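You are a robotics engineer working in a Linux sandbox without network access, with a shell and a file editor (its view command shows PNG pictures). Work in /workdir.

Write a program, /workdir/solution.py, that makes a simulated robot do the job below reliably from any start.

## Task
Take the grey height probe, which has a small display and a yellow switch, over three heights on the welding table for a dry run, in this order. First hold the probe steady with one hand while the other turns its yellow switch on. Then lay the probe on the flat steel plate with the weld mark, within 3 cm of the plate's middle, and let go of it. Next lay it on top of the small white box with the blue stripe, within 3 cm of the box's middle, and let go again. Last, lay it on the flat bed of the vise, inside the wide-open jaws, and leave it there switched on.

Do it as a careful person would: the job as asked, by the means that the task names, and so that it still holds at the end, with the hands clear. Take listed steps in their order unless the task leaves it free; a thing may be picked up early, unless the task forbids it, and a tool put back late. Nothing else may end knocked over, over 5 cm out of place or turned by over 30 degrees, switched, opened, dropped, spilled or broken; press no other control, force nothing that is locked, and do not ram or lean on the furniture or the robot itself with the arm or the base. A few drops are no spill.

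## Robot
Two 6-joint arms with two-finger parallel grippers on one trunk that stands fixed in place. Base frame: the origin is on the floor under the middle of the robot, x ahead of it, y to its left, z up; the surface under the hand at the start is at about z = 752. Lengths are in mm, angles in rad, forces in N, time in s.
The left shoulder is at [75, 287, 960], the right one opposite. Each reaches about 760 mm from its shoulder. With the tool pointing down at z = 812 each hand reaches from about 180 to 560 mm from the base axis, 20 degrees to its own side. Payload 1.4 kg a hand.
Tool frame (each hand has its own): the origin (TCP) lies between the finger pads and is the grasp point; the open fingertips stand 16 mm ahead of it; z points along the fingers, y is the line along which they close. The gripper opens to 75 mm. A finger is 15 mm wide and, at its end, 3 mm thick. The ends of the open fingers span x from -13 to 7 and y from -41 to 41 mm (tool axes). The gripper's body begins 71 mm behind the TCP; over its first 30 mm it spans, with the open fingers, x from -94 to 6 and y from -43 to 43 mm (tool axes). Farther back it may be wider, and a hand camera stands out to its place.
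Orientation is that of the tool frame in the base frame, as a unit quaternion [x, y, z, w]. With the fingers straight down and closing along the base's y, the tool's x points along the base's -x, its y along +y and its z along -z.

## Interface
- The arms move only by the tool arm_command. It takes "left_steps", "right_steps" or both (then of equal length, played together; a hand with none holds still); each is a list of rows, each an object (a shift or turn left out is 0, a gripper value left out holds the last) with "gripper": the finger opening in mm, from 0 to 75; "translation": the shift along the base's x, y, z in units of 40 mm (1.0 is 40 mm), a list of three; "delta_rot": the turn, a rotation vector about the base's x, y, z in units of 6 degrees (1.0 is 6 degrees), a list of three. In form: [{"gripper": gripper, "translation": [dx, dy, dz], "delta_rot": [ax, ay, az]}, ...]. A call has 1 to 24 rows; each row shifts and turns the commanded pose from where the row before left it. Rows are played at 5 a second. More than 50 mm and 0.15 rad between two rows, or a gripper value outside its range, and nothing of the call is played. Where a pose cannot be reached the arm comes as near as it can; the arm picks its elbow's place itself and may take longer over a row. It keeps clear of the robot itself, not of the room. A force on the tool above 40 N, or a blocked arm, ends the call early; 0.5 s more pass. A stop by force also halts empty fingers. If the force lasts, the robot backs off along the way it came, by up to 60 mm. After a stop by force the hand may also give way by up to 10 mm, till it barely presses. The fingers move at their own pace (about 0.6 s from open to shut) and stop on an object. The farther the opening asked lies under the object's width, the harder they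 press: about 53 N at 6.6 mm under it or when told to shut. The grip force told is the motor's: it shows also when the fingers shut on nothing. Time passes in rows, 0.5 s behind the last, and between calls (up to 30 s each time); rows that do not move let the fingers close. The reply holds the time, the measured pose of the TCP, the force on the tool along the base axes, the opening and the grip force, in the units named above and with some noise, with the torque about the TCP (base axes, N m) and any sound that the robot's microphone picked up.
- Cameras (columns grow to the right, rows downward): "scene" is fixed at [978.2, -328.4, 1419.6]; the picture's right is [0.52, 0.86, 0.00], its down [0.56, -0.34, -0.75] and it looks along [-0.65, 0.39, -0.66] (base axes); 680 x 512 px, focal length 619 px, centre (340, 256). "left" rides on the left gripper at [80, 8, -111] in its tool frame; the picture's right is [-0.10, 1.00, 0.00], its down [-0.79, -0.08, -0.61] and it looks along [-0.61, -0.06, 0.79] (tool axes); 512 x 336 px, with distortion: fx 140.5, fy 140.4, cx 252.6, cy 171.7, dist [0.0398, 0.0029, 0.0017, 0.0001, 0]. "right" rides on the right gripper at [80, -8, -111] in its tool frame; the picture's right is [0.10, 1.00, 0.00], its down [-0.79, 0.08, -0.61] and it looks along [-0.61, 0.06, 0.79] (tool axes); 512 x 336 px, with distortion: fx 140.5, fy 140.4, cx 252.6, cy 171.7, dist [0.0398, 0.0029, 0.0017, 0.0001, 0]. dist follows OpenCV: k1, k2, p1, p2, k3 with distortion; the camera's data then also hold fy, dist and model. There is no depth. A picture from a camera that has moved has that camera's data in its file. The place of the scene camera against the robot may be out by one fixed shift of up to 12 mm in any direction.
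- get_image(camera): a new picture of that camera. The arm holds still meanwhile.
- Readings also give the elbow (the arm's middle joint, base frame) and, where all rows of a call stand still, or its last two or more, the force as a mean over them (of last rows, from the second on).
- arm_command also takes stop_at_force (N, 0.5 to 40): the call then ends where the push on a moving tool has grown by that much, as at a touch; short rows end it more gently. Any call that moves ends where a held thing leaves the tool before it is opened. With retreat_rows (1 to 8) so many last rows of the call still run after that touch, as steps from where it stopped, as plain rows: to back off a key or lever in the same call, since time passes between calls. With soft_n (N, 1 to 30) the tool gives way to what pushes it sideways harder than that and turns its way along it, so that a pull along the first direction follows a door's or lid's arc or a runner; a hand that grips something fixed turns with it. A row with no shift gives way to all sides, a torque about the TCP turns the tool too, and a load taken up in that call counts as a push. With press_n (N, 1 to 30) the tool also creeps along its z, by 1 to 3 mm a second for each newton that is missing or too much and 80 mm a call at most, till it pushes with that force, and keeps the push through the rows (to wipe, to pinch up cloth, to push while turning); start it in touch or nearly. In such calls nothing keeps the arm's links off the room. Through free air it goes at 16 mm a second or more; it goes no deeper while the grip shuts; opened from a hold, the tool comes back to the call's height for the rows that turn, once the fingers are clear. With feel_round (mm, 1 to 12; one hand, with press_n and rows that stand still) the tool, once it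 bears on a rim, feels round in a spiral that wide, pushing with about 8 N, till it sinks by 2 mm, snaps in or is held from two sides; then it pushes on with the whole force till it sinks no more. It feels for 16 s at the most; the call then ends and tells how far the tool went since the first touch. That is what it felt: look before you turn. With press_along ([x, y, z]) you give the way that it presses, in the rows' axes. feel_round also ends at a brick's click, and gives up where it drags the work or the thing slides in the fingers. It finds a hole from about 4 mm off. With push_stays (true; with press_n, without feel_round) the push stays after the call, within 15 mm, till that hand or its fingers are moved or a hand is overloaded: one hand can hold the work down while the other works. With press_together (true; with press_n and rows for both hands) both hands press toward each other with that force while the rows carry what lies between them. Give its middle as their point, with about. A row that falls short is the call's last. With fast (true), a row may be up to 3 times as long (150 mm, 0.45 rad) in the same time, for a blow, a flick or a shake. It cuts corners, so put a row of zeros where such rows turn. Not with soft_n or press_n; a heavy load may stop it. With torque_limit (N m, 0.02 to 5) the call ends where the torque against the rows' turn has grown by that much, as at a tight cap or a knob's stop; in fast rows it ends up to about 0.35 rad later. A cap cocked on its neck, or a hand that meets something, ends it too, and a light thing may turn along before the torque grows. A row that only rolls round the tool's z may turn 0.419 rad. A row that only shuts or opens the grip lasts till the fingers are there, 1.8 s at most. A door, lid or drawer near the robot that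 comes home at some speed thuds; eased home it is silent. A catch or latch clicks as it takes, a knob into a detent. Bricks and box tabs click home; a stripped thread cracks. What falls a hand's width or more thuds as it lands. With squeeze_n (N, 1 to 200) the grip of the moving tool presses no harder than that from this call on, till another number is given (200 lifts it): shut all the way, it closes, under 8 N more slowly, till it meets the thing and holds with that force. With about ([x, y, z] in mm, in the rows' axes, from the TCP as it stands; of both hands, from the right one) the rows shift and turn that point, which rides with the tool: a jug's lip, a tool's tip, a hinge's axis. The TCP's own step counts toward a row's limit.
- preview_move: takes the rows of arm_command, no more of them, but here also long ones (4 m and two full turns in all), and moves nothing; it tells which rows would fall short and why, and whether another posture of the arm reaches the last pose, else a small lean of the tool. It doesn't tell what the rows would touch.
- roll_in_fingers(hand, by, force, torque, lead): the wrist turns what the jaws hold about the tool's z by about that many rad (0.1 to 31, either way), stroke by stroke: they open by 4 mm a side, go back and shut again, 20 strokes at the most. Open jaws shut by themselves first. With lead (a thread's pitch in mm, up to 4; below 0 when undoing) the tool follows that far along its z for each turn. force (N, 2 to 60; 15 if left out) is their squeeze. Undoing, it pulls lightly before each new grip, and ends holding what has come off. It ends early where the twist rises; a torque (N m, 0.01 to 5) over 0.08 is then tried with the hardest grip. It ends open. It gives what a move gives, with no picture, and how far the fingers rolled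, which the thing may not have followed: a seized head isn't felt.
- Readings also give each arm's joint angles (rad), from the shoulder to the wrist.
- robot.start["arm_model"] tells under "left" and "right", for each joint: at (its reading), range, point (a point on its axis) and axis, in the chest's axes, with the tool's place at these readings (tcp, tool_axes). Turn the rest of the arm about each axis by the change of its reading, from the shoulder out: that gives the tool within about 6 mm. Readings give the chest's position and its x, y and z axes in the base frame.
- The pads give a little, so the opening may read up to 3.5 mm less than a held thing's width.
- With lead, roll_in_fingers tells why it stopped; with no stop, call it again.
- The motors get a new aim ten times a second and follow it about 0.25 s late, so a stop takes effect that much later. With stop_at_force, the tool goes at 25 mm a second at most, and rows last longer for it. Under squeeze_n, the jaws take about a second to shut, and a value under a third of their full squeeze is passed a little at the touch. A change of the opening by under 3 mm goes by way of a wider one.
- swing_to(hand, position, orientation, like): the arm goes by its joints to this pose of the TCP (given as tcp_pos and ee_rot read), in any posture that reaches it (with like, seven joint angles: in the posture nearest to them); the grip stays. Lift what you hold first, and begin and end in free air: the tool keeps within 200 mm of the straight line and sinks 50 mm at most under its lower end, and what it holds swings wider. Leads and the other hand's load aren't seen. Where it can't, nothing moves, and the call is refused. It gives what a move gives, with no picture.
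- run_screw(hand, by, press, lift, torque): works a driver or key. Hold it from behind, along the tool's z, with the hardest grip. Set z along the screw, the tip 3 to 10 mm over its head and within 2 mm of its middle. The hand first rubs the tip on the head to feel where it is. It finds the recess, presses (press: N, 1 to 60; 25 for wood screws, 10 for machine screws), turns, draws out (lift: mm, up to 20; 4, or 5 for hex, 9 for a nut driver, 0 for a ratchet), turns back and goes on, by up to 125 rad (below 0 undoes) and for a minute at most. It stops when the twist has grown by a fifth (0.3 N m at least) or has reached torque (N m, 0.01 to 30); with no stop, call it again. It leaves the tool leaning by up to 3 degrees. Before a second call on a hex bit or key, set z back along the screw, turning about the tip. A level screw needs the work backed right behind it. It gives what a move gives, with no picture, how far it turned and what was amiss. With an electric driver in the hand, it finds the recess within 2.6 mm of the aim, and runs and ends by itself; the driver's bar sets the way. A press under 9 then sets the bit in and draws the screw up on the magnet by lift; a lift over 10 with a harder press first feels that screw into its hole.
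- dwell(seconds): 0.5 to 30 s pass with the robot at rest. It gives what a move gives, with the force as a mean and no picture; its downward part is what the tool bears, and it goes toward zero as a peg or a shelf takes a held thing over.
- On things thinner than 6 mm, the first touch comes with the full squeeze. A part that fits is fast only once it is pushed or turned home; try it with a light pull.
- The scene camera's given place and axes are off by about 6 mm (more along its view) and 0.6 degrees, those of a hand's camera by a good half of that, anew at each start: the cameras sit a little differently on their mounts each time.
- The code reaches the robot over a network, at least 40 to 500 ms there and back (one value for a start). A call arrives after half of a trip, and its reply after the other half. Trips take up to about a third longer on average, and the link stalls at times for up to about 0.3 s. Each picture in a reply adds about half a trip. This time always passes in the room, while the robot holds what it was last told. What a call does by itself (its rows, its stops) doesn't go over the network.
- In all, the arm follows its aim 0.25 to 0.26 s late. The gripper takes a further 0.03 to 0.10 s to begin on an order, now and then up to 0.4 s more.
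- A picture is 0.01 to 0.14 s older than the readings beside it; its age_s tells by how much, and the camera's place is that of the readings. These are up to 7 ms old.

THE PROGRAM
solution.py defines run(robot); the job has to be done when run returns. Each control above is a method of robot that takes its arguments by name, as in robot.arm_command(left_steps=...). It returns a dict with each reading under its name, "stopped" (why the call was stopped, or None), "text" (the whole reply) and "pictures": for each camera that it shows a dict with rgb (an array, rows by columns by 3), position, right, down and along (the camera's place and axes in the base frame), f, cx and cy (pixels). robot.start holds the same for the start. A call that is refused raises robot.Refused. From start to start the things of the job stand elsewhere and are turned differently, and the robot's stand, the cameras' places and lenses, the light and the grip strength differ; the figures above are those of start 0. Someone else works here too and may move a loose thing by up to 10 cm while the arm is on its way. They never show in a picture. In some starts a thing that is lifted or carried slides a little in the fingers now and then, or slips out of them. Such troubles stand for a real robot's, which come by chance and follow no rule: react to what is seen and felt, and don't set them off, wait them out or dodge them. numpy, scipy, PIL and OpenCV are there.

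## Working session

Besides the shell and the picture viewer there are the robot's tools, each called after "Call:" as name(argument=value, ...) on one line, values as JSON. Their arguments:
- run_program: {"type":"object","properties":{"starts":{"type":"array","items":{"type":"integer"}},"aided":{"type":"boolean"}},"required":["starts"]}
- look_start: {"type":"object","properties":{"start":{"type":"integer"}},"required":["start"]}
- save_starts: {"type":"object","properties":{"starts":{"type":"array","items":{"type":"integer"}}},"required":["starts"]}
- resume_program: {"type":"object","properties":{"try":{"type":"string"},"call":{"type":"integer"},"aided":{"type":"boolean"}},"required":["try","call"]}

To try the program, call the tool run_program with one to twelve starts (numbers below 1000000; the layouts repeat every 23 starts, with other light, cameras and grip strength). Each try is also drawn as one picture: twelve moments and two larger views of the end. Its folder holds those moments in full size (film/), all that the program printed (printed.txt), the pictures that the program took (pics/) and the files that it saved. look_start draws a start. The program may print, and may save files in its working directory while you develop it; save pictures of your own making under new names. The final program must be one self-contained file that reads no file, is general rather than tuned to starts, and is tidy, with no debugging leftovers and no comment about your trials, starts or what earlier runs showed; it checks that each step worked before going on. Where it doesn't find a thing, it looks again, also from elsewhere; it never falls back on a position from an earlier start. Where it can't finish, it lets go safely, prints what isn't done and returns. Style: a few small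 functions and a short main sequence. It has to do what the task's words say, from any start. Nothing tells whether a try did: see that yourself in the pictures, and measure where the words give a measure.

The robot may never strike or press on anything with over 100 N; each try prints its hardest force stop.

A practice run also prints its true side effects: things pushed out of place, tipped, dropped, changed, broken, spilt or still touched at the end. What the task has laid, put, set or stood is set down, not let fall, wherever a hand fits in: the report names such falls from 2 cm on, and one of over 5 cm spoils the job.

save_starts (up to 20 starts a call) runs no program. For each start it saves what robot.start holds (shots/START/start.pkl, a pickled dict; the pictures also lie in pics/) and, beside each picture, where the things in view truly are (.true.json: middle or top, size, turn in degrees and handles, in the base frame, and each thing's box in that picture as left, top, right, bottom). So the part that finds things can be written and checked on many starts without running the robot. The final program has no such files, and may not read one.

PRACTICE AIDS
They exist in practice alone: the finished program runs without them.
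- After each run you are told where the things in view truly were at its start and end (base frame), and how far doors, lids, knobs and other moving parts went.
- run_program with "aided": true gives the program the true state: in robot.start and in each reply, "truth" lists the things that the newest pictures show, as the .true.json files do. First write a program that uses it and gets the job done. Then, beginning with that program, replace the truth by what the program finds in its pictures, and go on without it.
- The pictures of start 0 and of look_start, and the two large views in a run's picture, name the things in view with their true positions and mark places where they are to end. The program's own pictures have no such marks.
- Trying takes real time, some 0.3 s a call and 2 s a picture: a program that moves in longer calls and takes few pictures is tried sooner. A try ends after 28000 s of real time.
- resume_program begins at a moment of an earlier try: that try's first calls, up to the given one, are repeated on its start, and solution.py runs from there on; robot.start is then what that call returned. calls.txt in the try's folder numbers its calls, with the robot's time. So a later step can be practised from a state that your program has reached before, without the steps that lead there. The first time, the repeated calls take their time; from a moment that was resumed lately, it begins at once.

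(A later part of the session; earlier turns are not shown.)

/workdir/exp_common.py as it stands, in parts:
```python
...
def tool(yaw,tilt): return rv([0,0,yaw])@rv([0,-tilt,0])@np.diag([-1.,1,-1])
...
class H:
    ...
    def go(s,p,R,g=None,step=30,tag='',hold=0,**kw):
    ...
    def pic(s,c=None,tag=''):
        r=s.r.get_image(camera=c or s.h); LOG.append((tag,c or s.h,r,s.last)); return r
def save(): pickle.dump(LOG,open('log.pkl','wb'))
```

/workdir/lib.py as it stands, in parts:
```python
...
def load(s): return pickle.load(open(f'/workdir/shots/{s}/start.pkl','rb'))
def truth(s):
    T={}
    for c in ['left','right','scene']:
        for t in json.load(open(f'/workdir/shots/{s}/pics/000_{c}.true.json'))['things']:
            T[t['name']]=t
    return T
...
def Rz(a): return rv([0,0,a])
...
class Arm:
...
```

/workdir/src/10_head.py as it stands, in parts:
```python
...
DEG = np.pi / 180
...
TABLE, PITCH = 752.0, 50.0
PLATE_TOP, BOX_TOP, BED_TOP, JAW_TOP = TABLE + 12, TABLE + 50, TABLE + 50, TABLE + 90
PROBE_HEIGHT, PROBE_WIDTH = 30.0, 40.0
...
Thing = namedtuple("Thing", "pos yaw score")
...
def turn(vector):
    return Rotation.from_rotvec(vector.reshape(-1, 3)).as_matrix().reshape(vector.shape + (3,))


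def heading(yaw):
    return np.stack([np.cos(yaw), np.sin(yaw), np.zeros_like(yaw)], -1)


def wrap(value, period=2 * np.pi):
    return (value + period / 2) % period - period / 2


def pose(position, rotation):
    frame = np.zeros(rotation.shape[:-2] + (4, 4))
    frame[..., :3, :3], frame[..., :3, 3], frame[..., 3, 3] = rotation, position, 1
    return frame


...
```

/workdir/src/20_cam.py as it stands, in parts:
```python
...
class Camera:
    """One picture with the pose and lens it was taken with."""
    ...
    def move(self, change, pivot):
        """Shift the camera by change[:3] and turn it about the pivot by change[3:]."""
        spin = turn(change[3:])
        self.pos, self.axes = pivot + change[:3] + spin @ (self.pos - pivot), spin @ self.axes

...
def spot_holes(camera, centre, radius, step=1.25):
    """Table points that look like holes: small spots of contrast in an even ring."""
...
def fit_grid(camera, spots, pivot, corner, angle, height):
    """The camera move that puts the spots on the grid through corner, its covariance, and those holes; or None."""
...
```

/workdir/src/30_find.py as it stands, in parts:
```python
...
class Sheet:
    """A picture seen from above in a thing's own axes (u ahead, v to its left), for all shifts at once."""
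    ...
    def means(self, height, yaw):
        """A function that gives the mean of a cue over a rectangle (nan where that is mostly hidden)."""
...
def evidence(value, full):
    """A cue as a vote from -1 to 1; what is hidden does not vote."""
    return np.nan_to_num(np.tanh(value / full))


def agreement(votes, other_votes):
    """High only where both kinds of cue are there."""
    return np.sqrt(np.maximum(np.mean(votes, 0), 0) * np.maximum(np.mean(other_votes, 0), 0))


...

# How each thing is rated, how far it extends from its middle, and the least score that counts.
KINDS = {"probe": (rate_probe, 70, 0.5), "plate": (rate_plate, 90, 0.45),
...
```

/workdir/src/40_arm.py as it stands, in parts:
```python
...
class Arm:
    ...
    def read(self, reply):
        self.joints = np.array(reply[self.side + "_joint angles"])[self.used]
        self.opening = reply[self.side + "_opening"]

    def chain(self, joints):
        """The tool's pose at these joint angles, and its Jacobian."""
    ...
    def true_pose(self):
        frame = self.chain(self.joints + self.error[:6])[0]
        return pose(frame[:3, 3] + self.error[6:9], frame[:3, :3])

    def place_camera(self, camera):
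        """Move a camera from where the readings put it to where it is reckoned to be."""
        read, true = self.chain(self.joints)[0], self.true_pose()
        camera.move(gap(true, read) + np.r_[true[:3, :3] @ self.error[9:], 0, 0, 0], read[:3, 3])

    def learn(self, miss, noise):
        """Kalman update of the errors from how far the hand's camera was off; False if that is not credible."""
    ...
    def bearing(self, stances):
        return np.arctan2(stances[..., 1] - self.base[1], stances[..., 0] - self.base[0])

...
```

```bash
cd /workdir; cat > tmp/t_k6.py <<'E'
import sys,time,pickle; sys.path.insert(0,'/workdir')
import lib
exec(''.join(open(f'/workdir/src/{n}.py').read() for n in ['10_head','20_cam','30_find','40_arm']))
np.set_printoptions(precision=1,suppress=True,linewidth=200)
class R: pass
OUT=[]
for s in (4,7,14):
  LOG=pickle.load(open(f'/workdir/runs/007_start{s}/log.pkl','rb'))
  r=R(); r.start=lib.load(s)
  for side in ['right','left']:
    a=Arm(r,side); prev=None
    for tag,cam,im,mv in LOG:
        if cam!=side: continue
        a.read(mv); c=Camera(im['pictures'][side]); T=a.chain(a.joints)[0]; a.place_camera(c); T1=a.true_pose()
        f=fit_grid(c,spot_holes(c,T1[:3,3],350),T1[:3,3],np.array([23,20]),9*DEG if prev is None else 6*DEG,12 if prev is None else 30)
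        if f is None: print(tag,'none'); continue
        if prev is None: a.learn(f[0],f[1]); prev=1
        S=pose(T1[:3,3]+f[0][:3],turn(f[0][3:])@T1[:3,:3]); g=gap(S,T); b=a.bearing(T[:3,3]); Rz=turn(np.array([0,0,-b]))
        print(s,side[0],tag,(a.joints[1:4]*100).astype(int),len(f[2]),Rz@g[:3],Rz@g[3:]/DEG)
E
OMP_NUM_THREADS=1 python3 tmp/t_k6.py
```

```text
4 r 350 950 0 [ 46 135 131] 51 [-0.4 -8.5  3.6] [-1.9  3.6  0.5]
4 r 400 950 20 [ 34 154  91] 51 [-3.8 -7.1 -2.3] [-1.7  4.3 -0. ]
4 r 450 950 20 [ 52 126  98] 54 [-3.3 -6.4 -2.1] [-1.7  4.5 -0.1]
4 r 480 950 20 [ 68 102 107] 62 [-3.8 -6.  -2.7] [-1.7  4.4 -0.1]
4 r 500 950 20 [ 79  82 116] 61 [-3.8 -5.9 -3.8] [-1.7  4.5 -0.1]
4 r 515 950 20 [ 92  57 127] 58 [-8.3 -6.4 -6.9] [-1.7  4.8 -0.1]
4 r 500 950 20 [ 84  77 119] 64 [-0.8 -6.6  1.7] [-1.7  3.4 -0.1]
4 r 450 950 20 [ 56 122 100] 53 [-3.8 -7.3 -3.1] [-1.6  4.3 -0. ]
4 r 550 930 35 [ 71 111  70] 47 [-3.6 -5.2 -8.1] [-1.4  4.6 -0.5]
4 r 590 930 35 [97 64 90] 42 [-14.   -4.8 -24.3] [-1.4  6.9 -0.4]
4 r 610 930 35 [112  33 103] 38 [ 18.9 -26.1 -35.2] [-1.4  7.9 -0.4]
4 r 640 900 45 [113  68  63] 29 [ -5.5  -6.2 -12.7] [-1.2  4.3 -0.6]
4 r 690 900 45 [126  30  78] 28 [-26.3  -5.1 -36.1] [-1.3  7.6 -0.7]
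4 r 600 900 45 [ 88 114  42] 41 [11.5 -6.5  3.2] [-1.3  2.8 -0.8]
4 r 500 900 45 [ 46 177  15] 27 [-3.5 -7.3 -9.4] [-1.2  4.4 -0.6]
4 r 400 900 20 [ 40 172  70] 35 [-4.  -8.6 -1.6] [-1.6  4.6 -0.2]
4 r 400 900 0 [ 71 120 124] 47 [-1.1 -9.6  3.7] [-1.8  3.7  0.4]
4 r 440 900 0 [ 93  81 140] 49 [-1.6 -8.7  3. ] [-1.8  3.8  0.3]
4 l 350 950 0 [ 45 136 131] 54 [ 0.3 -1.9  1.1] [ 3.2 -0.1 -7.3]
4 l 400 950 20 [ 34 154  91] 48 [ 0.  -0.7  0.4] [ 5.1  0.3 -6.2]
4 l 450 950 20 [ 52 127  98] 48 [-0.8 -1.2  0.4] [ 5.2 -0.1 -6.1]
4 l 480 950 20 [ 66 104 107] 49 [-0.8 -3.4  0.6] [ 5.3  0.  -6.2]
4 l 500 950 20 [ 78  84 115] 50 [-0.3 -3.6  0.3] [ 5.2  0.1 -6.3]
4 l 515 950 20 [ 91  60 126] 53 [-1.2 -3.8  0.2] [ 5.3  0.1 -6.1]
4 l 500 950 20 [ 82  81 117] 51 [ 0.2 -4.3 -0.5] [ 5.3  0.4 -6.3]
4 l 450 950 20 [ 56 123 101] 53 [-0.5 -2.6 -0.4] [ 5.1  0.2 -6.3]
4 l 550 930 35 [ 71 110  70] 46 [-0.7 -4.4  1. ] [ 6.5  0.5 -4.7]
4 l 590 930 35 [97 65 89] 58 [-1.3 -6.6  0.7] [ 6.6  0.5 -4.6]
4 l 610 930 35 [113  33 105] 57 [-3.7 -5.8 -1.6] [ 6.5  0.7 -4.6]
4 l 640 900 45 [109  70  60] 51 [-0.  -5.7 -1.4] [ 7.1  1.1 -3.5]
4 l 690 900 45 [121  34  74] 52 [-3.9 -6.3 -7. ] [ 7.3  1.4 -3. ]
4 l 600 900 45 [ 86 115  40] 44 [-1.  -5.8 -0.2] [ 6.9  0.8 -3.9]
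4 l 500 900 45 [ 48 177  16] 38 [-0.2 -2.9  0.1] [ 6.9  0.5 -3.9]
4 l 400 900 20 [ 42 171  71] 56 [-0.3 -1.3  0.9] [ 4.9  0.1 -6.5]
4 l 400 900 0 [ 73 121 123] 48 [ 1.5 -2.   1.3] [ 2.8 -0.2 -7.7]
4 l 440 900 0 [ 94  82 140] 55 [ 2.3 -3.   1. ] [ 2.8 -0.  -7.8]
7 r 350 950 0 [ 46 136 130] 64 [ 4.   5.9 -5.2] [-0.2 -1.   2.7]
7 r 400 950 20 [ 35 153  91] 67 [ 4.5  6.2 -1.5] [-1.2 -0.6  2.5]
7 r 450 950 20 [ 53 125 100] 58 [ 4.6  6.4 -1.3] [-1.2 -0.6  2.5]
7 r 480 950 20 [ 68 101 108] 57 [ 5.7  7.  -1.5] [-1.3 -0.3  2.5]
7 r 500 950 20 [ 80  79 117] 59 [ 5.8  7.1 -2. ] [-1.3 -0.4  2.6]
7 r 515 950 20 [ 93  55 129] 68 [ 5.2  6.8 -2.1] [-1.3 -0.5  2.5]
7 r 500 950 20 [ 83  78 118] 59 [ 5.7  6.1 -2.4] [-1.2 -0.3  2.6]
7 r 450 950 20 [ 56 123 100] 58 [ 5.3  5.7 -2. ] [-1.2 -0.4  2.5]
7 r 550 930 35 [ 71 110  70] 51 [5.  5.3 0.2] [-1.8 -0.2  2.1]
7 r 590 930 35 [97 64 90] 55 [ 4.7  7.2 -0.5] [-1.9 -0.4  2.1]
7 r 610 930 35 [114  29 106] 51 [6.7 7.1 0.3] [-1.9 -0.2  2.1]
7 r 640 900 45 [106  70  60] 44 [4.5 8.2 0.6] [-2.3 -0.1  1.9]
7 r 690 900 45 [126  28  79] 52 [6.7 7.5 1.3] [-2.3 -0.2  1.9]
7 r 600 900 45 [ 84 115  38] 30 [4.4 5.6 0.7] [-2.1 -0.1  2.2]
7 r 500 900 45 [ 46 178  13] 30 [4.4 5.8 1.6] [-2.1 -0.1  2. ]
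7 r 400 900 20 [ 40 172  70] 48 [ 5.2  5.9 -1.7] [-1.1 -0.4  2.5]
7 r 400 900 0 [ 71 121 122] 51 [ 5.6  6.3 -4.5] [-0.2 -0.7  2.7]
7 r 440 900 0 [ 93  82 139] 56 [ 5.3  5.8 -4.4] [-0.2 -0.7  2.7]
7 l 350 950 0 [ 47 134 131] 62 [-0.2  3.4 -0.2] [-3.7  1.3  0.7]
7 l 400 950 20 [ 35 152  92] 62 [-1.4  4.1 -2.1] [-3.3  1.8 -0.6]
7 l 450 950 20 [ 53 125 100] 65 [-2.2  5.2 -2.2] [-3.3  1.7 -0.7]
7 l 480 950 20 [ 68 100 109] 74 [-2.7  5.8 -1.8] [-3.2  1.8 -0.6]
7 l 500 950 20 [ 81  78 118] 72 [-1.8  6.7 -2.2] [-3.2  1.9 -0.7]
7 l 515 950 20 [ 94  53 130] 63 [-2.7  6.5 -2.1] [-3.2  1.9 -0.7]
7 l 500 950 20 [ 84  77 120] 74 [-3.   6.5 -3. ] [-3.4  1.8 -0.6]
7 l 450 950 20 [ 56 123 100] 64 [-2.8  5.1 -2.7] [-3.3  1.8 -0.6]
7 l 550 930 35 [ 72 110  70] 49 [-2.8  7.2 -3.7] [-2.6  2.  -1.6]
7 l 590 930 35 [96 65 89] 48 [-3.   7.6 -4.2] [-2.5  1.9 -1.5]
7 l 610 930 35 [113  34 104] 55 [-6.1  7.8 -8. ] [-2.6  2.4 -1.5]
7 l 640 900 45 [107  70  60] 39 [-4.   8.9 -6.6] [-2.2  2.1 -1.9]
7 l 690 900 45 [122  34  75] 36 [ -7.    9.2 -13.7] [-2.1  3.3 -1.8]
7 l 600 900 45 [ 84 114  39] 36 [-2.8  7.7 -5.9] [-2.2  2.1 -1.9]
7 l 500 900 45 [ 46 178  14] 45 [-3.1  5.  -4.1] [-2.2  1.9 -1.8]
7 l 400 900 20 [ 41 172  70] 55 [-2.2  4.2 -1.7] [-3.4  1.8 -0.7]
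7 l 400 900 0 [ 72 120 123] 60 [-0.5  3.7 -0.3] [-3.7  1.3  0.7]
7 l 440 900 0 [ 94  80 141] 68 [ 0.1  4.4 -0.6] [-3.6  1.3  0.8]
14 r 350 950 0 [ 46 137 129] 59 [ 2.   1.1 -8.6] [0.4 0.5 2.8]
14 r 400 950 20 [ 34 153  91] 60 [ 2.9 -0.1 -7.2] [-0.5  1.1  3. ]
14 r 450 950 20 [ 53 126  99] 60 [ 3.   0.2 -7.4] [-0.7  1.   2.9]
14 r 480 950 20 [ 66 104 107] 59 [ 3.7  0.  -7.5] [-0.7  1.2  2.9]
14 r 500 950 20 [ 79  82 116] 56 [ 3.4 -0.3 -7.6] [-0.7  1.1  2.9]
14 r 515 950 20 [ 91  59 126] 66 [ 3.8 -0.5 -7.1] [-0.7  1.3  3. ]
14 r 500 950 20 [ 82  80 117] 54 [ 4.1  0.2 -8.6] [-0.6  1.4  3. ]
14 r 450 950 20 [ 55 125  99] 58 [ 3.2 -0.2 -7.6] [-0.7  1.2  2.9]
14 r 550 930 35 [ 71 110  70] 50 [ 4.6 -0.1 -7. ] [-1.6  1.5  2.9]
14 r 590 930 35 [96 66 88] 48 [ 4.9  1.  -7.8] [-1.7  1.4  2.9]
14 r 610 930 35 [116  28 106] 52 [ 3.8  0.3 -8. ] [-1.6  1.4  2.9]
14 r 640 900 45 [106  72  58] 34 [ 4.9 -0.5 -8.7] [-2.   1.6  2.7]
14 r 690 900 45 [124  34  76] 48 [ 4.4 -0.3 -8. ] [-2.2  1.4  2.5]
14 r 600 900 45 [ 83 115  38] 28 [ 3.1  2.2 -8.7] [-2.2  1.2  2.8]
14 r 500 900 45 [ 45 178  14] 30 [ 3.8  0.5 -6.9] [-2.1  1.3  2.9]
14 r 400 900 20 [ 38 172  70] 44 [ 2.2  1.2 -7.8] [-0.6  0.9  3.1]
14 r 400 900 0 [ 70 119 124] 59 [ 1.7  0.6 -7.5] [0.5 0.7 2.9]
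14 r 440 900 0 [ 92  79 141] 61 [ 2.2 -0.4 -8.4] [0.5 0.7 2.9]
14 l 350 950 0 [ 46 136 131] 59 [-1.2  1.6 -4.2] [ 0.9 -0.4  2.3]
14 l 400 950 20 [ 35 152  92] 49 [-0.5  2.4 -3.2] [ 0.  -0.1  2.2]
14 l 450 950 20 [ 53 125 100] 47 [-0.9  1.8 -3. ] [ 0.1 -0.2  2.3]
14 l 480 950 20 [ 68 101 109] 52 [-0.5  1.5 -3.1] [ 0.1 -0.   2.3]
14 l 500 950 20 [ 80  80 118] 49 [-1.4  1.7 -3.3] [ 0.1 -0.3  2.2]
14 l 515 950 20 [ 93  56 129] 58 [-0.7  2.3 -2.9] [ 0.  -0.1  2.2]
14 l 500 950 20 [ 83  78 119] 54 [-1.2  2.2 -4. ] [ 0.1 -0.1  2.2]
14 l 450 950 20 [ 56 123 101] 57 [-1.3  1.3 -3.5] [ 0.2 -0.1  2.2]
14 l 550 930 35 [ 71 112  70] 44 [-1.9  1.7 -2.4] [-0.5 -0.1  2. ]
14 l 590 930 35 [96 66 89] 47 [-1.2  0.8 -2.7] [-0.4 -0.1  2.1]
14 l 610 930 35 [113  32 105] 42 [-0.2  1.2 -1.8] [-0.5  0.1  2.1]
14 l 640 900 45 [106  69  59] 32 [-1.6  1.1 -3. ] [-0.8  0.   1.8]
14 l 690 900 45 [124  33  76] 35 [-0.3  0.5 -2.3] [-0.8  0.2  1.7]
14 l 600 900 45 [ 84 114  39] 33 [-1.4  0.5 -2.4] [-0.7  0.3  1.9]
14 l 500 900 45 [ 45 178  14] 38 [-1.5  0.9 -1.9] [-0.7  0.1  1.9]
14 l 400 900 20 [ 40 172  70] 49 [-1.3  1.3 -3.1] [ 0.3 -0.3  2.2]
14 l 400 900 0 [ 71 119 124] 57 [-0.8  1.3 -4. ] [ 1.1 -0.4  2.3]
14 l 440 900 0 [ 94  79 141] 60 [-0.1  2.1 -4. ] [ 1.1 -0.4  2.3]
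```

```bash
cd /workdir; cat > tmp/exp2.py <<'E'
def run(robot):
    rad=np.radians
    H.rep=lambda s,tag='':None
    h,sg='right',-1
    A=H(robot,h); az=-sg*rad(25)
    def P(r,z): return [60+r*np.cos(az),300*sg+r*np.sin(az),z]
    L=H(robot,'left'); L.go([300,330,1000],tool(0,0))
    for r,z,t,st in [(350,950,0,30),(550,930,35,30),(590,930,35,30),(550,930,35,30),(590,930,35,4),(660,900,45,30),(600,900,45,30),(660,900,45,5),(660,880,45,5)]:
        A.go(P(r,z),tool(az,rad(t)),step=st); A.pic(tag=f'{r} {z} {t} {st}')
        if 'out of reach' in A.last['text']: print('OUT'); A.cp,A.cR=A.pose()
        if r>=590:
            A.pic(tag='  again')
            A.last=robot.dwell(seconds=1); A.pic(tag='  dwell 1')
            A.last=robot.dwell(seconds=4); A.pic(tag='  dwell 4')
    save()
E
cat exp_common.py tmp/exp2.py > solution.py
```

```text
(no output)
```

Call:
run_program(starts=[4], aided=true)

```text
start 4: the program ran to its end; ended at 58 s after 49 calls; force stops 2, the hardest at 40 N; side effects: vise is still touched; picture: runs/008_start4/film.png
truly, at the start (base frame, mm): laser height probe middle [615.0, 135.0, 767.0], turned 0.0 degrees; probe switch middle [560.0, 135.0, 789.0], turned to -0.0 degrees (shut 0.0, open 60.0); weld test plate middle [318.0, 0.0, 758.0], turned 87.0 degrees; nozzle box middle [377.0, -184.0, 777.0], turned -153.0 degrees; vise bed top [550.0, -41.0, 802.0], turned -90.0 degrees; vise jaw middle [550.0, -135.0, 822.0], slid to 30.0 (shut -70.0, open 36.0); clear spatter guard middle [477.0, -269.0, 787.0], turned -96.0 degrees; machine vise middle [550.0, -99.0, 798.0], turned -90.0 degrees; pendant enabling button middle [605.0, 295.0, 796.0], slid to -0.0 (shut 0.0, open 3.0); vise screw middle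 [550.0, -313.0, 821.0], turned to 2700.0 degrees (shut 0.0, open 360.0); RUN key middle [588.0, 384.0, 812.0], slid to -0.0 (shut 0.0, open 2.0); HOLD key middle [571.0, 406.0, 812.0], slid to -0.0 (shut 0.0, open 2.0); pendant stop button middle [660.0, 271.0, 836.0], slid to 0.0 (shut 0.0, open 6.0); GAS key middle [553.0, 429.0, 812.0], slid to -0.0 (shut 0.0, open 2.0); CLEAR key middle [536.0, 451.0, 812.0], slid to -0.0 (shut 0.0, open 2.0); SPEED key middle [611.0, 402.0, 812.0], slid to -0.0 (shut 0.0, open 2.0)
truly, at the end (base frame, mm): laser height probe middle [615.0, 135.0, 767.0], turned 0.0 degrees; probe switch middle [560.0, 135.0, 789.0], turned to -0.0 degrees (shut 0.0, open 60.0); weld test plate middle [318.0, 0.0, 758.0], turned 87.0 degrees; nozzle box middle [377.0, -184.0, 777.0], turned -153.0 degrees; vise bed top [550.0, -41.0, 802.0], turned -90.0 degrees; machine vise middle [550.0, -99.0, 798.0], turned -90.0 degrees; vise jaw middle [550.0, -135.0, 822.0], slid to 30.0 (shut -70.0, open 36.0); vise screw middle [550.0, -313.0, 821.0], turned to 2700.0 degrees (shut 0.0, open 360.0); clear spatter guard middle [477.0, -269.0, 787.0], turned -96.0 degrees; steel mug middle [900.0, -220.0, 807.0], turned -90.0 degrees; pendant stop button middle [660.0, 271.0, 836.0], slid to 0.0 (shut 0.0, open 6.0); CLEAR key middle [536.0, 451.0, 812.0], slid to -0.0 (shut 0.0, open 2.0); GAS key middle [553.0, 429.0, 812.0], slid to -0.0 (shut 0.0, open 2.0); HOLD key middle [571.0, 406.0, 812.0], slid to -0.0 (shut 0.0, open 2.0); pendant enabling button middle [605.0, 295.0, 796.0], slid to -0.0 (shut 0.0, open 3.0); HOME key middle [559.0, 469.0, 812.0], slid to -0.0 (shut 0.0, open 2.0)
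truly, parts that move: probe switch turns from 0 (shut) to 60 (open) degrees: -0 at the start, -0 to -0 on the way, -0 at the end; vise jaw slides from -70 (shut) to 36 (open) mm: 30 at the start, 30 to 30 on the way, 30 at the end; pendant enabling button slides from 0 (shut) to 3 (open) mm: -0 at the start, -0 to -0 on the way, -0 at the end; vise screw turns from 0 (shut) to 360 (open) degrees: 2700 at the start, 2700 to 2700 on the way, 2700 at the end; RUN key slides from 0 (shut) to 2 (open) mm: -0 at the start, -0 to -0 on the way, -0 at the end; HOLD key slides from 0 (shut) to 2 (open) mm: -0 at the start, -0 to -0 on the way, -0 at the end; pendant stop button slides from 0 (shut) to 6 (open) mm: 0 at the start, 0 to 0 on the way, 0 at the end; GAS key slides from 0 (shut) to 2 (open) mm: -0 at the start, -0 to -0 on the way, -0 at the end
OUT
```

```bash
cd /workdir; sed -e 's/for s in (4,7,14)/for s in (4,)/; s/007_start/008_start/; s/for side in \[.right.,.left.\]/for side in ["right"]/' -e 's/print(s,side\[0\],tag,/print(tag,mv["time"],mv["stopped"],mv["right_force"],T[:3,3],/' tmp/t_k6.py > tmp/t_k7.py; OMP_NUM_THREADS=1 python3 tmp/t_k7.py
```

```text
350 950 0 30 3.7 None [-8.6, -3.6, -2.6] [ 373.4 -151.8  953.1] [ 46 135 131] 51 [-0.2 -9.2  4.2] [-1.8  3.6  0.5]
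550 930 35 30 5.9 None [-8.7, -3.4, -1.8] [555.  -70.3 933.6] [ 71 111  70] 49 [-4.2 -4.4 -8.2] [-1.4  4.4 -0.4]
590 930 35 30 7.0 None [-13.4, -6.6, -4.1] [596.9 -51.1 938.9] [96 65 88] 43 [-15.5  -4.7 -30.5] [-1.4  7.7 -0.4]
  again 7.0 None [-13.4, -6.6, -4.1] [596.9 -51.1 938.9] [96 65 88] 41 [-13.3  -5.  -26.9] [-1.4  7.6 -0.4]
  dwell 1 9.0 None [-4.2, -1.6, -1.1] [591.2 -53.7 927.5] [97 67 89] 52 [-6.7 -5.1 -9.8] [-1.4  4.7 -0.4]
  dwell 4 13.7 None [-3.5, -2.3, -0.6] [591.3 -53.7 927.9] [97 67 89] 55 [ -6.6  -4.7 -10.2] [-1.4  4.6 -0.4]
550 930 35 30 14.9 None [11.2, 5.8, 2.3] [557.6 -67.4 925.5] [ 74 108  71] 57 [ 5.6 -5.3  7. ] [-1.4  1.8 -0.6]
590 930 35 4 17.7 None [-12.7, -6.3, -4.2] [594.1 -51.7 930.7] [97 66 89] 50 [ -6.7  -6.1 -10.7] [-1.3  4.7 -0.5]
  again 17.7 None [-12.7, -6.3, -4.2] [594.1 -51.7 930.7] [97 66 89] 52 [ -6.8  -6.  -10. ] [-1.4  4.5 -0.5]
  dwell 1 19.6 None [-11.0, -5.0, -3.9] [595.2 -51.2 933.1] [97 65 89] 49 [-6.7 -5.2 -9.8] [-1.5  4.5 -0.6]
  dwell 4 24.4 None [-9.8, -5.3, -2.7] [595.4 -51.1 933.5] [97 65 89] 52 [-6.8 -5.2 -9.6] [-1.4  4.6 -0.5]
660 900 45 30 none
  again none
  dwell 1 27.1 stopped (right hand): the force on the tool passed its limit at 40 N (the readings are from after the stop); the commanded pose is now the measured one [8.8, 4.3, -0.6] [641.4 -33.5 873.2] [121  46  75] 17 [ 17.6 -26.7 -38.6] [-1.4  8.4 -0.7]
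  dwell 4 31.9 None [-6.0, -3.4, -5.1] [632.8 -37.9 852.4] [123  47  78] 26 [-18.4  -5.8 -15.4] [-1.3  4.7 -0.6]
600 900 45 30 33.0 None [12.6, 5.1, -0.8] [594.5 -53.5 864.8] [ 86 115  41] 43 [-36.4 -29.8  21.7] [-1.2  0.3 -0.6]
  again 33.0 None [12.6, 5.1, -0.8] [594.5 -53.5 864.8] [ 86 115  41] 42 [-15.2  15.6  25.7] [-1.2 -0.6 -0.6]
  dwell 1 35.0 None [11.1, 5.4, 0.1] [596.6 -53.8 865.8] [ 86 115  41] 38 [16.4 -5.6 19.6] [-1.3 -0.3 -0.7]
  dwell 4 39.7 None [10.6, 5.6, -0.1] [594.2 -54.9 862.2] [ 86 116  41] 26 [ -5.3  -5.9 -11.5] [-1.3  4.8 -0.6]
660 900 45 5 none
  again none
  dwell 1 44.4 stopped (right hand): the force on the tool passed its limit at 40 N (the readings are from after the stop); the commanded pose is now the measured one [-31.5, -14.0, -6.3] [643.9 -36.6 866.4] [123  46  75] 18 [-17.9  -4.4 -19.9] [-1.4  5.4 -0.4]
  dwell 4 49.7 None [-13.4, -5.2, -4.4] [628.4 -45.  827.6] [127  48  78] 16 [-18.9  -4.9 -12.7] [-1.4  4.8 -0.6]
660 880 45 5 51.3 None [8.0, 2.6, 0.9] [641.4 -37.8 835.9] [123  55  67] 35 [-3.4 -5.1  5. ] [-1.3  1.9 -0.8]
  again 51.3 None [8.0, 2.6, 0.9] [641.4 -37.8 835.9] [123  55  67] 33 [-5.6 -4.9  0.1] [-1.2  2.5 -0.8]
  dwell 1 53.2 None [13.2, 5.7, 1.3] [642.7 -38.4 837.8] [123  56  66] 19 [-10.   -5.4 -13.4] [-1.4  4.4 -0.8]
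  dwell 4 57.9 None [11.8, 5.3, 1.8] [642.7 -38.4 838.2] [123  56  66] 18 [ -9.6  -5.1 -13.9] [-1.5  4.3 -0.9]
```

```bash
cd /workdir; cat > tmp/exp2.py <<'E'
import time
def run(robot):
    rad=np.radians
    H.rep=lambda s,tag='':None
    h,sg='right',-1
    A=H(robot,h); az=-sg*rad(25)
    def P(r,z): return [60+r*np.cos(az),300*sg+r*np.sin(az),z]
    L=H(robot,'left'); L.go([300,330,1000],tool(0,0))
    for r,z,t,st in [(350,950,0,30),(550,930,35,30),(590,930,35,30),(550,930,35,30)]:
        A.go(P(r,z),tool(az,rad(t)),step=st); A.pic(tag=f'{r} {z} {t} {st}')
        if r==590:
            for k in range(22):
                time.sleep(0.013*(k%4)); A.pic(tag='  again')
    for k in range(8): A.pic(tag='  again')
    save()
E
cat exp_common.py tmp/exp2.py > solution.py
```

```text
(no output)
```

Call:
run_program(starts=[4])

```text
start 4: the program ran to its end; ended at 14 s after 39 calls; force stops 0; side effects: none; picture: runs/009_start4/film.png
truly, at the start (base frame, mm): laser height probe middle [615.0, 135.0, 767.0], turned 0.0 degrees; probe switch middle [560.0, 135.0, 789.0], turned to -0.0 degrees (shut 0.0, open 60.0); weld test plate middle [318.0, 0.0, 758.0], turned 87.0 degrees; nozzle box middle [377.0, -184.0, 777.0], turned -153.0 degrees; vise bed top [550.0, -41.0, 802.0], turned -90.0 degrees; vise jaw middle [550.0, -135.0, 822.0], slid to 30.0 (shut -70.0, open 36.0); clear spatter guard middle [477.0, -269.0, 787.0], turned -96.0 degrees; machine vise middle [550.0, -99.0, 798.0], turned -90.0 degrees; pendant enabling button middle [605.0, 295.0, 796.0], slid to -0.0 (shut 0.0, open 3.0); vise screw middle [550.0, -313.0, 821.0], turned to 2700.0 degrees (shut 0.0, open 360.0); RUN key middle [588.0, 384.0,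 812.0], slid to -0.0 (shut 0.0, open 2.0); HOLD key middle [571.0, 406.0, 812.0], slid to -0.0 (shut 0.0, open 2.0); pendant stop button middle [660.0, 271.0, 836.0], slid to 0.0 (shut 0.0, open 6.0); GAS key middle [553.0, 429.0, 812.0], slid to -0.0 (shut 0.0, open 2.0); CLEAR key middle [536.0, 451.0, 812.0], slid to -0.0 (shut 0.0, open 2.0); SPEED key middle [611.0, 402.0, 812.0], slid to -0.0 (shut 0.0, open 2.0)
truly, at the end (base frame, mm): laser height probe middle [615.0, 135.0, 767.0], turned 0.0 degrees; probe switch middle [560.0, 135.0, 789.0], turned to -0.0 degrees (shut 0.0, open 60.0); weld test plate middle [318.0, 0.0, 758.0], turned 87.0 degrees; nozzle box middle [377.0, -184.0, 777.0], turned -153.0 degrees; vise bed top [550.0, -41.0, 802.0], turned -90.0 degrees; vise jaw middle [550.0, -135.0, 822.0], slid to 30.0 (shut -70.0, open 36.0); machine vise middle [550.0, -99.0, 798.0], turned -90.0 degrees; clear spatter guard middle [477.0, -269.0, 787.0], turned -96.0 degrees; vise screw middle [550.0, -313.0, 821.0], turned to 2700.0 degrees (shut 0.0, open 360.0); CLEAR key middle [536.0, 451.0, 812.0], slid to -0.0 (shut 0.0, open 2.0); GAS key middle [553.0, 429.0, 812.0], slid to -0.0 (shut 0.0, open 2.0); HOLD key middle [571.0, 406.0, 812.0], slid to -0.0 (shut 0.0, open 2.0); HOME key middle [559.0, 469.0, 812.0], slid to -0.0 (shut 0.0, open 2.0); RUN key middle [588.0, 384.0, 812.0], slid to -0.0 (shut 0.0, open 2.0); DEL key middle [576.0, 447.0, 812.0], slid to -0.0 (shut 0.0, open 2.0); REC key middle [594.0, 424.0, 812.0], slid to -0.0 (shut 0.0, open 2.0)
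truly, parts that move: probe switch turns from 0 (shut) to 60 (open) degrees: -0 at the start, -0 to -0 on the way, -0 at the end; vise jaw slides from -70 (shut) to 36 (open) mm: 30 at the start, 30 to 30 on the way, 30 at the end; pendant enabling button slides from 0 (shut) to 3 (open) mm: -0 at the start, -0 to -0 on the way, -0 at the end; vise screw turns from 0 (shut) to 360 (open) degrees: 2700 at the start, 2700 to 2700 on the way, 2700 at the end; RUN key slides from 0 (shut) to 2 (open) mm: -0 at the start, -0 to -0 on the way, -0 at the end; HOLD key slides from 0 (shut) to 2 (open) mm: -0 at the start, -0 to -0 on the way, -0 at the end; pendant stop button slides from 0 (shut) to 6 (open) mm: 0 at the start, 0 to 0 on the way, 0 at the end; GAS key slides from 0 (shut) to 2 (open) mm: -0 at the start, -0 to -0 on the way, -0 at the end
```

```bash
cd /workdir; cat > tmp/t_k8.py <<'E'
import sys,time,pickle; sys.path.insert(0,'/workdir')
import lib
exec(''.join(open(f'/workdir/src/{n}.py').read() for n in ['10_head','20_cam','30_find','40_arm']))
np.set_printoptions(precision=1,suppress=True,linewidth=200)
class R: pass
LOG=pickle.load(open(f'/workdir/runs/009_start4/log.pkl','rb'))
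tm=[l.split()[1] for l in open('/workdir/runs/009_start4/calls.txt') if 'get_image' in l]
r=R(); r.start=lib.load(4); side='right'
a=Arm(r,side); prev=None
for (tag,cam,im,mv),t in zip(LOG,tm):
    a.read(mv); c=Camera(im['pictures'][side]); g0=c.pos.copy(); a.place_camera(c); T1=a.true_pose()
    f=fit_grid(c,spot_holes(c,T1[:3,3],350),T1[:3,3],np.array([23,20]),9*DEG if prev is None else 6*DEG,12 if prev is None else 36)
    if f is None: print(tag,'none'); continue
    if prev is None: a.learn(f[0],f[1]); prev=1
    print(t,tag,im['pictures'][side]['age_s'],g0,len(f[2]),f[0][:3],f[0][3:]/DEG)
E
OMP_NUM_THREADS=1 python3 tmp/t_k8.py
```

```text
3.8 350 950 0 30 0.04 [ 303.8 -192.8 1064.7] 51 [ 3.7 -8.4  4.2] [-3.2  2.5  0.5]
6.0 550 930 35 30 0.042 [ 440.8 -132.5  979.4] 49 [-3.9  4.7 -2.5] [0.  1.3 0.1]
7.2 590 930 35 30 0.054 [ 480.6 -113.8  981.4] 37 [-13.5   0.5 -23.3] [-1.4  4.3  0.2]
7.3   again 0.038 [ 479.2 -114.6  979.5] 40 [-12.3   1.2 -20.1] [-1.3  4.   0.1]
7.5   again 0.041 [ 479.  -114.7  980. ] 43 [-10.1   2.5 -15.4] [-0.9  3.3  0.1]
7.7   again 0.031 [ 477.  -116.1  976. ] 53 [-5.2  5.3 -5.9] [-0.3  1.8  0.1]
7.9   again 0.04 [ 476.9 -115.2  975.8] 49 [-4.3  4.1 -3.7] [-0.1  1.5  0.1]
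8.0   again 0.024 [ 477.2 -115.5  975.8] 48 [-4.4  4.5 -4. ] [-0.1  1.5  0.1]
8.2   again 0.027 [ 477.2 -115.6  975.7] 49 [-4.1  4.6 -3.7] [-0.1  1.6  0.1]
8.4   again 0.05 [ 477.2 -115.6  975.7] 48 [-4.5  4.7 -3.7] [-0.1  1.5  0.1]
8.6   again 0.05 [ 477.2 -115.6  975.7] 48 [-4.6  5.  -3.6] [-0.2  1.5  0.1]
8.7   again 0.033 [ 477.2 -115.6  975.7] 49 [-4.6  5.  -3.6] [-0.2  1.5  0.1]
8.9   again 0.036 [ 477.3 -115.6  975.7] 48 [-4.8  5.  -3.6] [-0.1  1.5  0.1]
9.1   again 0.036 [ 477.3 -115.6  975.7] 49 [-4.7  5.1 -3.5] [-0.2  1.5  0.1]
9.3   again 0.036 [ 477.3 -115.6  975.7] 49 [-4.7  5.2 -3.6] [-0.2  1.5  0.1]
9.5   again 0.053 [ 477.3 -115.6  975.7] 48 [-4.8  5.2 -3.6] [-0.2  1.5  0.1]
9.6   again 0.033 [ 477.3 -115.6  975.7] 50 [-4.6  4.9 -3.5] [-0.1  1.5  0.1]
9.8   again 0.022 [ 477.3 -115.6  975.7] 49 [-4.5  5.3 -3.5] [-0.2  1.6  0.1]
10.0   again 0.022 [ 477.3 -115.6  975.7] 50 [-4.7  5.1 -3.5] [-0.2  1.5  0.1]
10.2   again 0.049 [ 477.3 -115.6  975.7] 49 [-4.6  5.1 -3.5] [-0.2  1.5  0.1]
10.4   again 0.052 [ 477.3 -115.6  975.7] 50 [-4.4  4.8 -3.5] [-0.1  1.5  0.1]
10.6   again 0.042 [ 477.3 -115.6  975.7] 52 [-4.8  4.4 -3.7] [-0.   1.4  0.1]
10.8   again 0.042 [ 477.3 -115.6  975.7] 50 [-4.2  4.7 -3.4] [-0.1  1.6  0.1]
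10.9   again 0.035 [ 477.3 -115.6  975.8] 50 [-4.6  4.4 -3.7] [-0.1  1.5  0.1]
11.1   again 0.038 [ 477.3 -115.6  975.8] 47 [-4.4  5.  -3.5] [-0.2  1.6  0.1]
12.2 550 930 35 30 0.041 [ 445.9 -129.1  974. ] 52 [ 5.1  7.5 13. ] [ 1.2 -1.1  0. ]
12.4   again 0.044 [ 445.7 -129.1  973.7] 50 [1.9 6.9 7.7] [ 0.7 -0.4 -0.1]
12.6   again 0.037 [ 445.7 -129.1  973.7] 54 [-0.8  4.2  1.6] [0.4 0.5 0.1]
12.7   again 0.03 [ 444.9 -129.6  973. ] 50 [-3.4  4.7 -2.3] [-0.1  1.3 -0.1]
12.9   again 0.047 [ 444.5 -129.8  972.2] 53 [-3.8  3.7 -3.4] [-0.1  1.4  0. ]
13.1   again 0.04 [ 444.5 -129.8  972.2] 50 [-3.4  3.6 -3.2] [-0.1  1.5  0. ]
13.2   again 0.033 [ 444.5 -129.8  972.2] 50 [-3.8  3.7 -3.3] [-0.1  1.4 -0. ]
13.4   again 0.037 [ 444.5 -129.8  972.2] 53 [-3.9  3.6 -3.4] [-0.   1.4 -0. ]
13.5   again 0.053 [ 444.4 -129.8  972.2] 54 [-3.8  3.7 -3.4] [-0.1  1.4 -0. ]
```

```bash
cd /workdir; python3 - <<'E'
s=open('src/30_find.py').read()
a=s.index("# How each thing is rated")
s=s[:a]+'''def rate_guard(sheet, yaw):
    """A bright straight edge on top of a pale upright panel."""
    top, panel = sheet.means(0, yaw), sheet.means(-30, yaw)

    def ridge(u0, u1):
        return top("light", u0, u1, -2, 2) - np.fmax(top("light", u0, u1, 4, 8), top("light", u0, u1, -8, -4))
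    edge = [ridge(-62, -22), ridge(-20, 20), ridge(22, 62)]
    pale = [panel("light", *inside, -2, 2) - panel("light", *outside, -2, 2)
            for inside, outside in (((-60, -30), (-90, -72)), ((30, 60), (72, 90)))]
    return agreement([evidence(cue, 0.2) for cue in edge], [evidence(cue, 0.4) for cue in pale])


# How each thing is rated, how far it extends from its middle, the height of its top, and the least score that counts.
Kind = namedtuple("Kind", "rate size top least")
KINDS = {"probe": Kind(rate_probe, 70, TABLE + PROBE_HEIGHT, 0.5), "plate": Kind(rate_plate, 90, PLATE_TOP, 0.5),
         "box": Kind(rate_box, 66, BOX_TOP, 0.5), "vise": Kind(rate_vise, 218, BED_TOP, 0.5),
         "guard": Kind(rate_guard, 92, GUARD_TOP, 0.6)}


def best_match(cameras, kind, centre, reach, yaws, step):
    sheets = [Sheet(camera, centre, reach, KINDS[kind].size, step) for camera in cameras]
    best = Thing(centre, 0.0, -1.0)
    for yaw in yaws:
        score = np.linalg.norm([np.maximum(KINDS[kind].rate(sheet, yaw), 0) for sheet in sheets], axis=0)
        if score.max() > best.score:
            u, v = (np.array(np.unravel_index(score.argmax(), score.shape)) - sheets[0].shifts) * step
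            best = Thing(centre + u * heading(yaw) + v * heading(yaw + np.pi / 2), wrap(yaw), score.max())
    return best


def match(cameras, kind, centre, reach):
    """The best place for a thing's top, within reach of centre and at its height."""
    rough = best_match(cameras, kind, centre, reach, np.arange(0, 360, 6) * DEG, 2.0)
    return best_match(cameras, kind, rough.pos, 5, rough.yaw + np.arange(-4, 4.1, 0.5) * DEG, 0.5)


'''
open('src/30_find.py','w').write(s)
s=open('src/10_head.py').read()
s=s.replace("PLATE_TOP, BOX_TOP, BED_TOP, JAW_TOP = TABLE + 12, TABLE + 50, TABLE + 50, TABLE + 90","PLATE_TOP, BOX_TOP, BED_TOP, GUARD_TOP, JAW_TOP = TABLE + np.array([12, 50, 50, 70, 90])")
open('src/10_head.py','w').write(s)
E
cat > t_find.py <<'E'
import sys,time,pickle,json,numpy as np
from lib import load,truth
np.set_printoptions(precision=1,suppress=True,linewidth=200)
exec(''.join(open(f'/workdir/src/{n}.py').read() for n in ['10_head','20_cam','30_find','40_arm']))
CORNER=np.array([23,20.])
class RB: pass
def cams(s,hands=True):
    r=RB(); r.start=load(s)
    c=Camera(r.start['pictures']['scene']); f=fit_grid(c,spot_holes(c,np.array([500,0,0.]),600),c.pos,CORNER,2*DEG,24); c.move(f[0],c.pos); out=[c]
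    for side in ['left','right'] if hands else []:
        a=Arm(r,side); c=Camera(r.start['pictures'][side]); p=a.true_pose()[:3,3]
        f=fit_grid(c,spot_holes(c,p+[100,0,0],380),p,CORNER,9*DEG,15)
        if f is not None: c.move(f[0],p); out.append(c)
    return out
NM={'probe':'laser height probe','plate':'weld test plate','box':'nozzle box','vise':'vise bed','guard':'clear spatter guard'}
def tr(s,k):
    t=truth(s).get(NM[k]) or truth(s%23).get(NM[k])
    if t is None: return np.zeros(3),0
    p=np.array(t.get('centre',t.get('top'))); y=t['yaw']*DEG
    if k=='vise': p=p+[0,-13.5,0]; y=y+np.pi
    if k=='guard': p=p-17*heading(y+np.pi/2)
    return p,y
if __name__=='__main__':
    for s in range(int(sys.argv[1]),int(sys.argv[2])):
        C=cams(s,sys.argv[3]=='all'); o=f'{s} {len(C)}'
        for k in sys.argv[4:]:
            t=time.time(); m=match(C,k,np.array([480,-30,KINDS[k].top],float),380); p,y=tr(s,k)
            e=(m.pos-p)[:2]; ey=wrap(m.yaw-y,np.pi if k in('plate','guard') else 2*np.pi)/DEG
            o+=f' | {k} {m.score:.2f} {e[0]:.1f} {e[1]:.1f} {ey:.1f} {time.time()-t:.1f}s'+(' BAD' if np.hypot(*e)>8 else '')
        print(o,flush=True)
E
export OMP_NUM_THREADS=1; (python3 t_find.py 0 12 all guard > tmp/f1.txt &  python3 t_find.py 12 23 all guard > tmp/f2.txt; wait); cat tmp/f1.txt tmp/f2.txt
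```

```text
0 3 | guard 0.95 -1.4 -3.5 0.0 4.8s
1 3 | guard 1.01 559.8 -266.1 85.0 4.5s BAD
2 3 | guard 1.11 -0.8 -2.1 -0.5 4.8s
3 1 | guard 0.86 94.9 -24.8 6.5 1.7s BAD
4 3 | guard 0.84 -0.2 7.1 -1.0 4.8s
5 3 | guard 1.09 -0.8 4.9 -2.0 4.6s
6 3 | guard 0.82 548.0 -402.0 -90.0 4.4s BAD
7 3 | guard 0.95 -2.8 -29.5 0.0 4.8s BAD
8 3 | guard 1.14 -1.3 -4.7 0.0 4.6s
9 3 | guard 0.84 -331.5 374.2 7.5 4.7s BAD
10 3 | guard 1.12 -1.3 8.7 -0.5 4.9s BAD
11 3 | guard 0.74 616.0 340.7 -49.5 4.3s BAD
12 3 | guard 1.16 0.3 4.3 0.0 4.5s
13 3 | guard 0.90 656.0 -244.0 -88.5 4.6s BAD
14 3 | guard 0.86 -1.2 0.6 -1.0 4.7s
15 3 | guard 0.91 654.9 -212.3 84.5 4.8s BAD
16 3 | guard 1.11 -0.1 3.9 -0.5 4.6s
17 3 | guard 0.94 557.2 -409.2 82.5 4.8s BAD
18 3 | guard 0.96 -0.3 3.6 0.0 5.0s
19 3 | guard 0.94 93.9 -7.3 5.0 4.6s BAD
20 3 | guard 1.11 0.1 3.6 0.0 4.7s
21 3 | guard 0.71 411.7 -346.9 -36.0 4.7s BAD
22 3 | guard 0.87 554.9 -364.7 84.5 4.4s BAD
```

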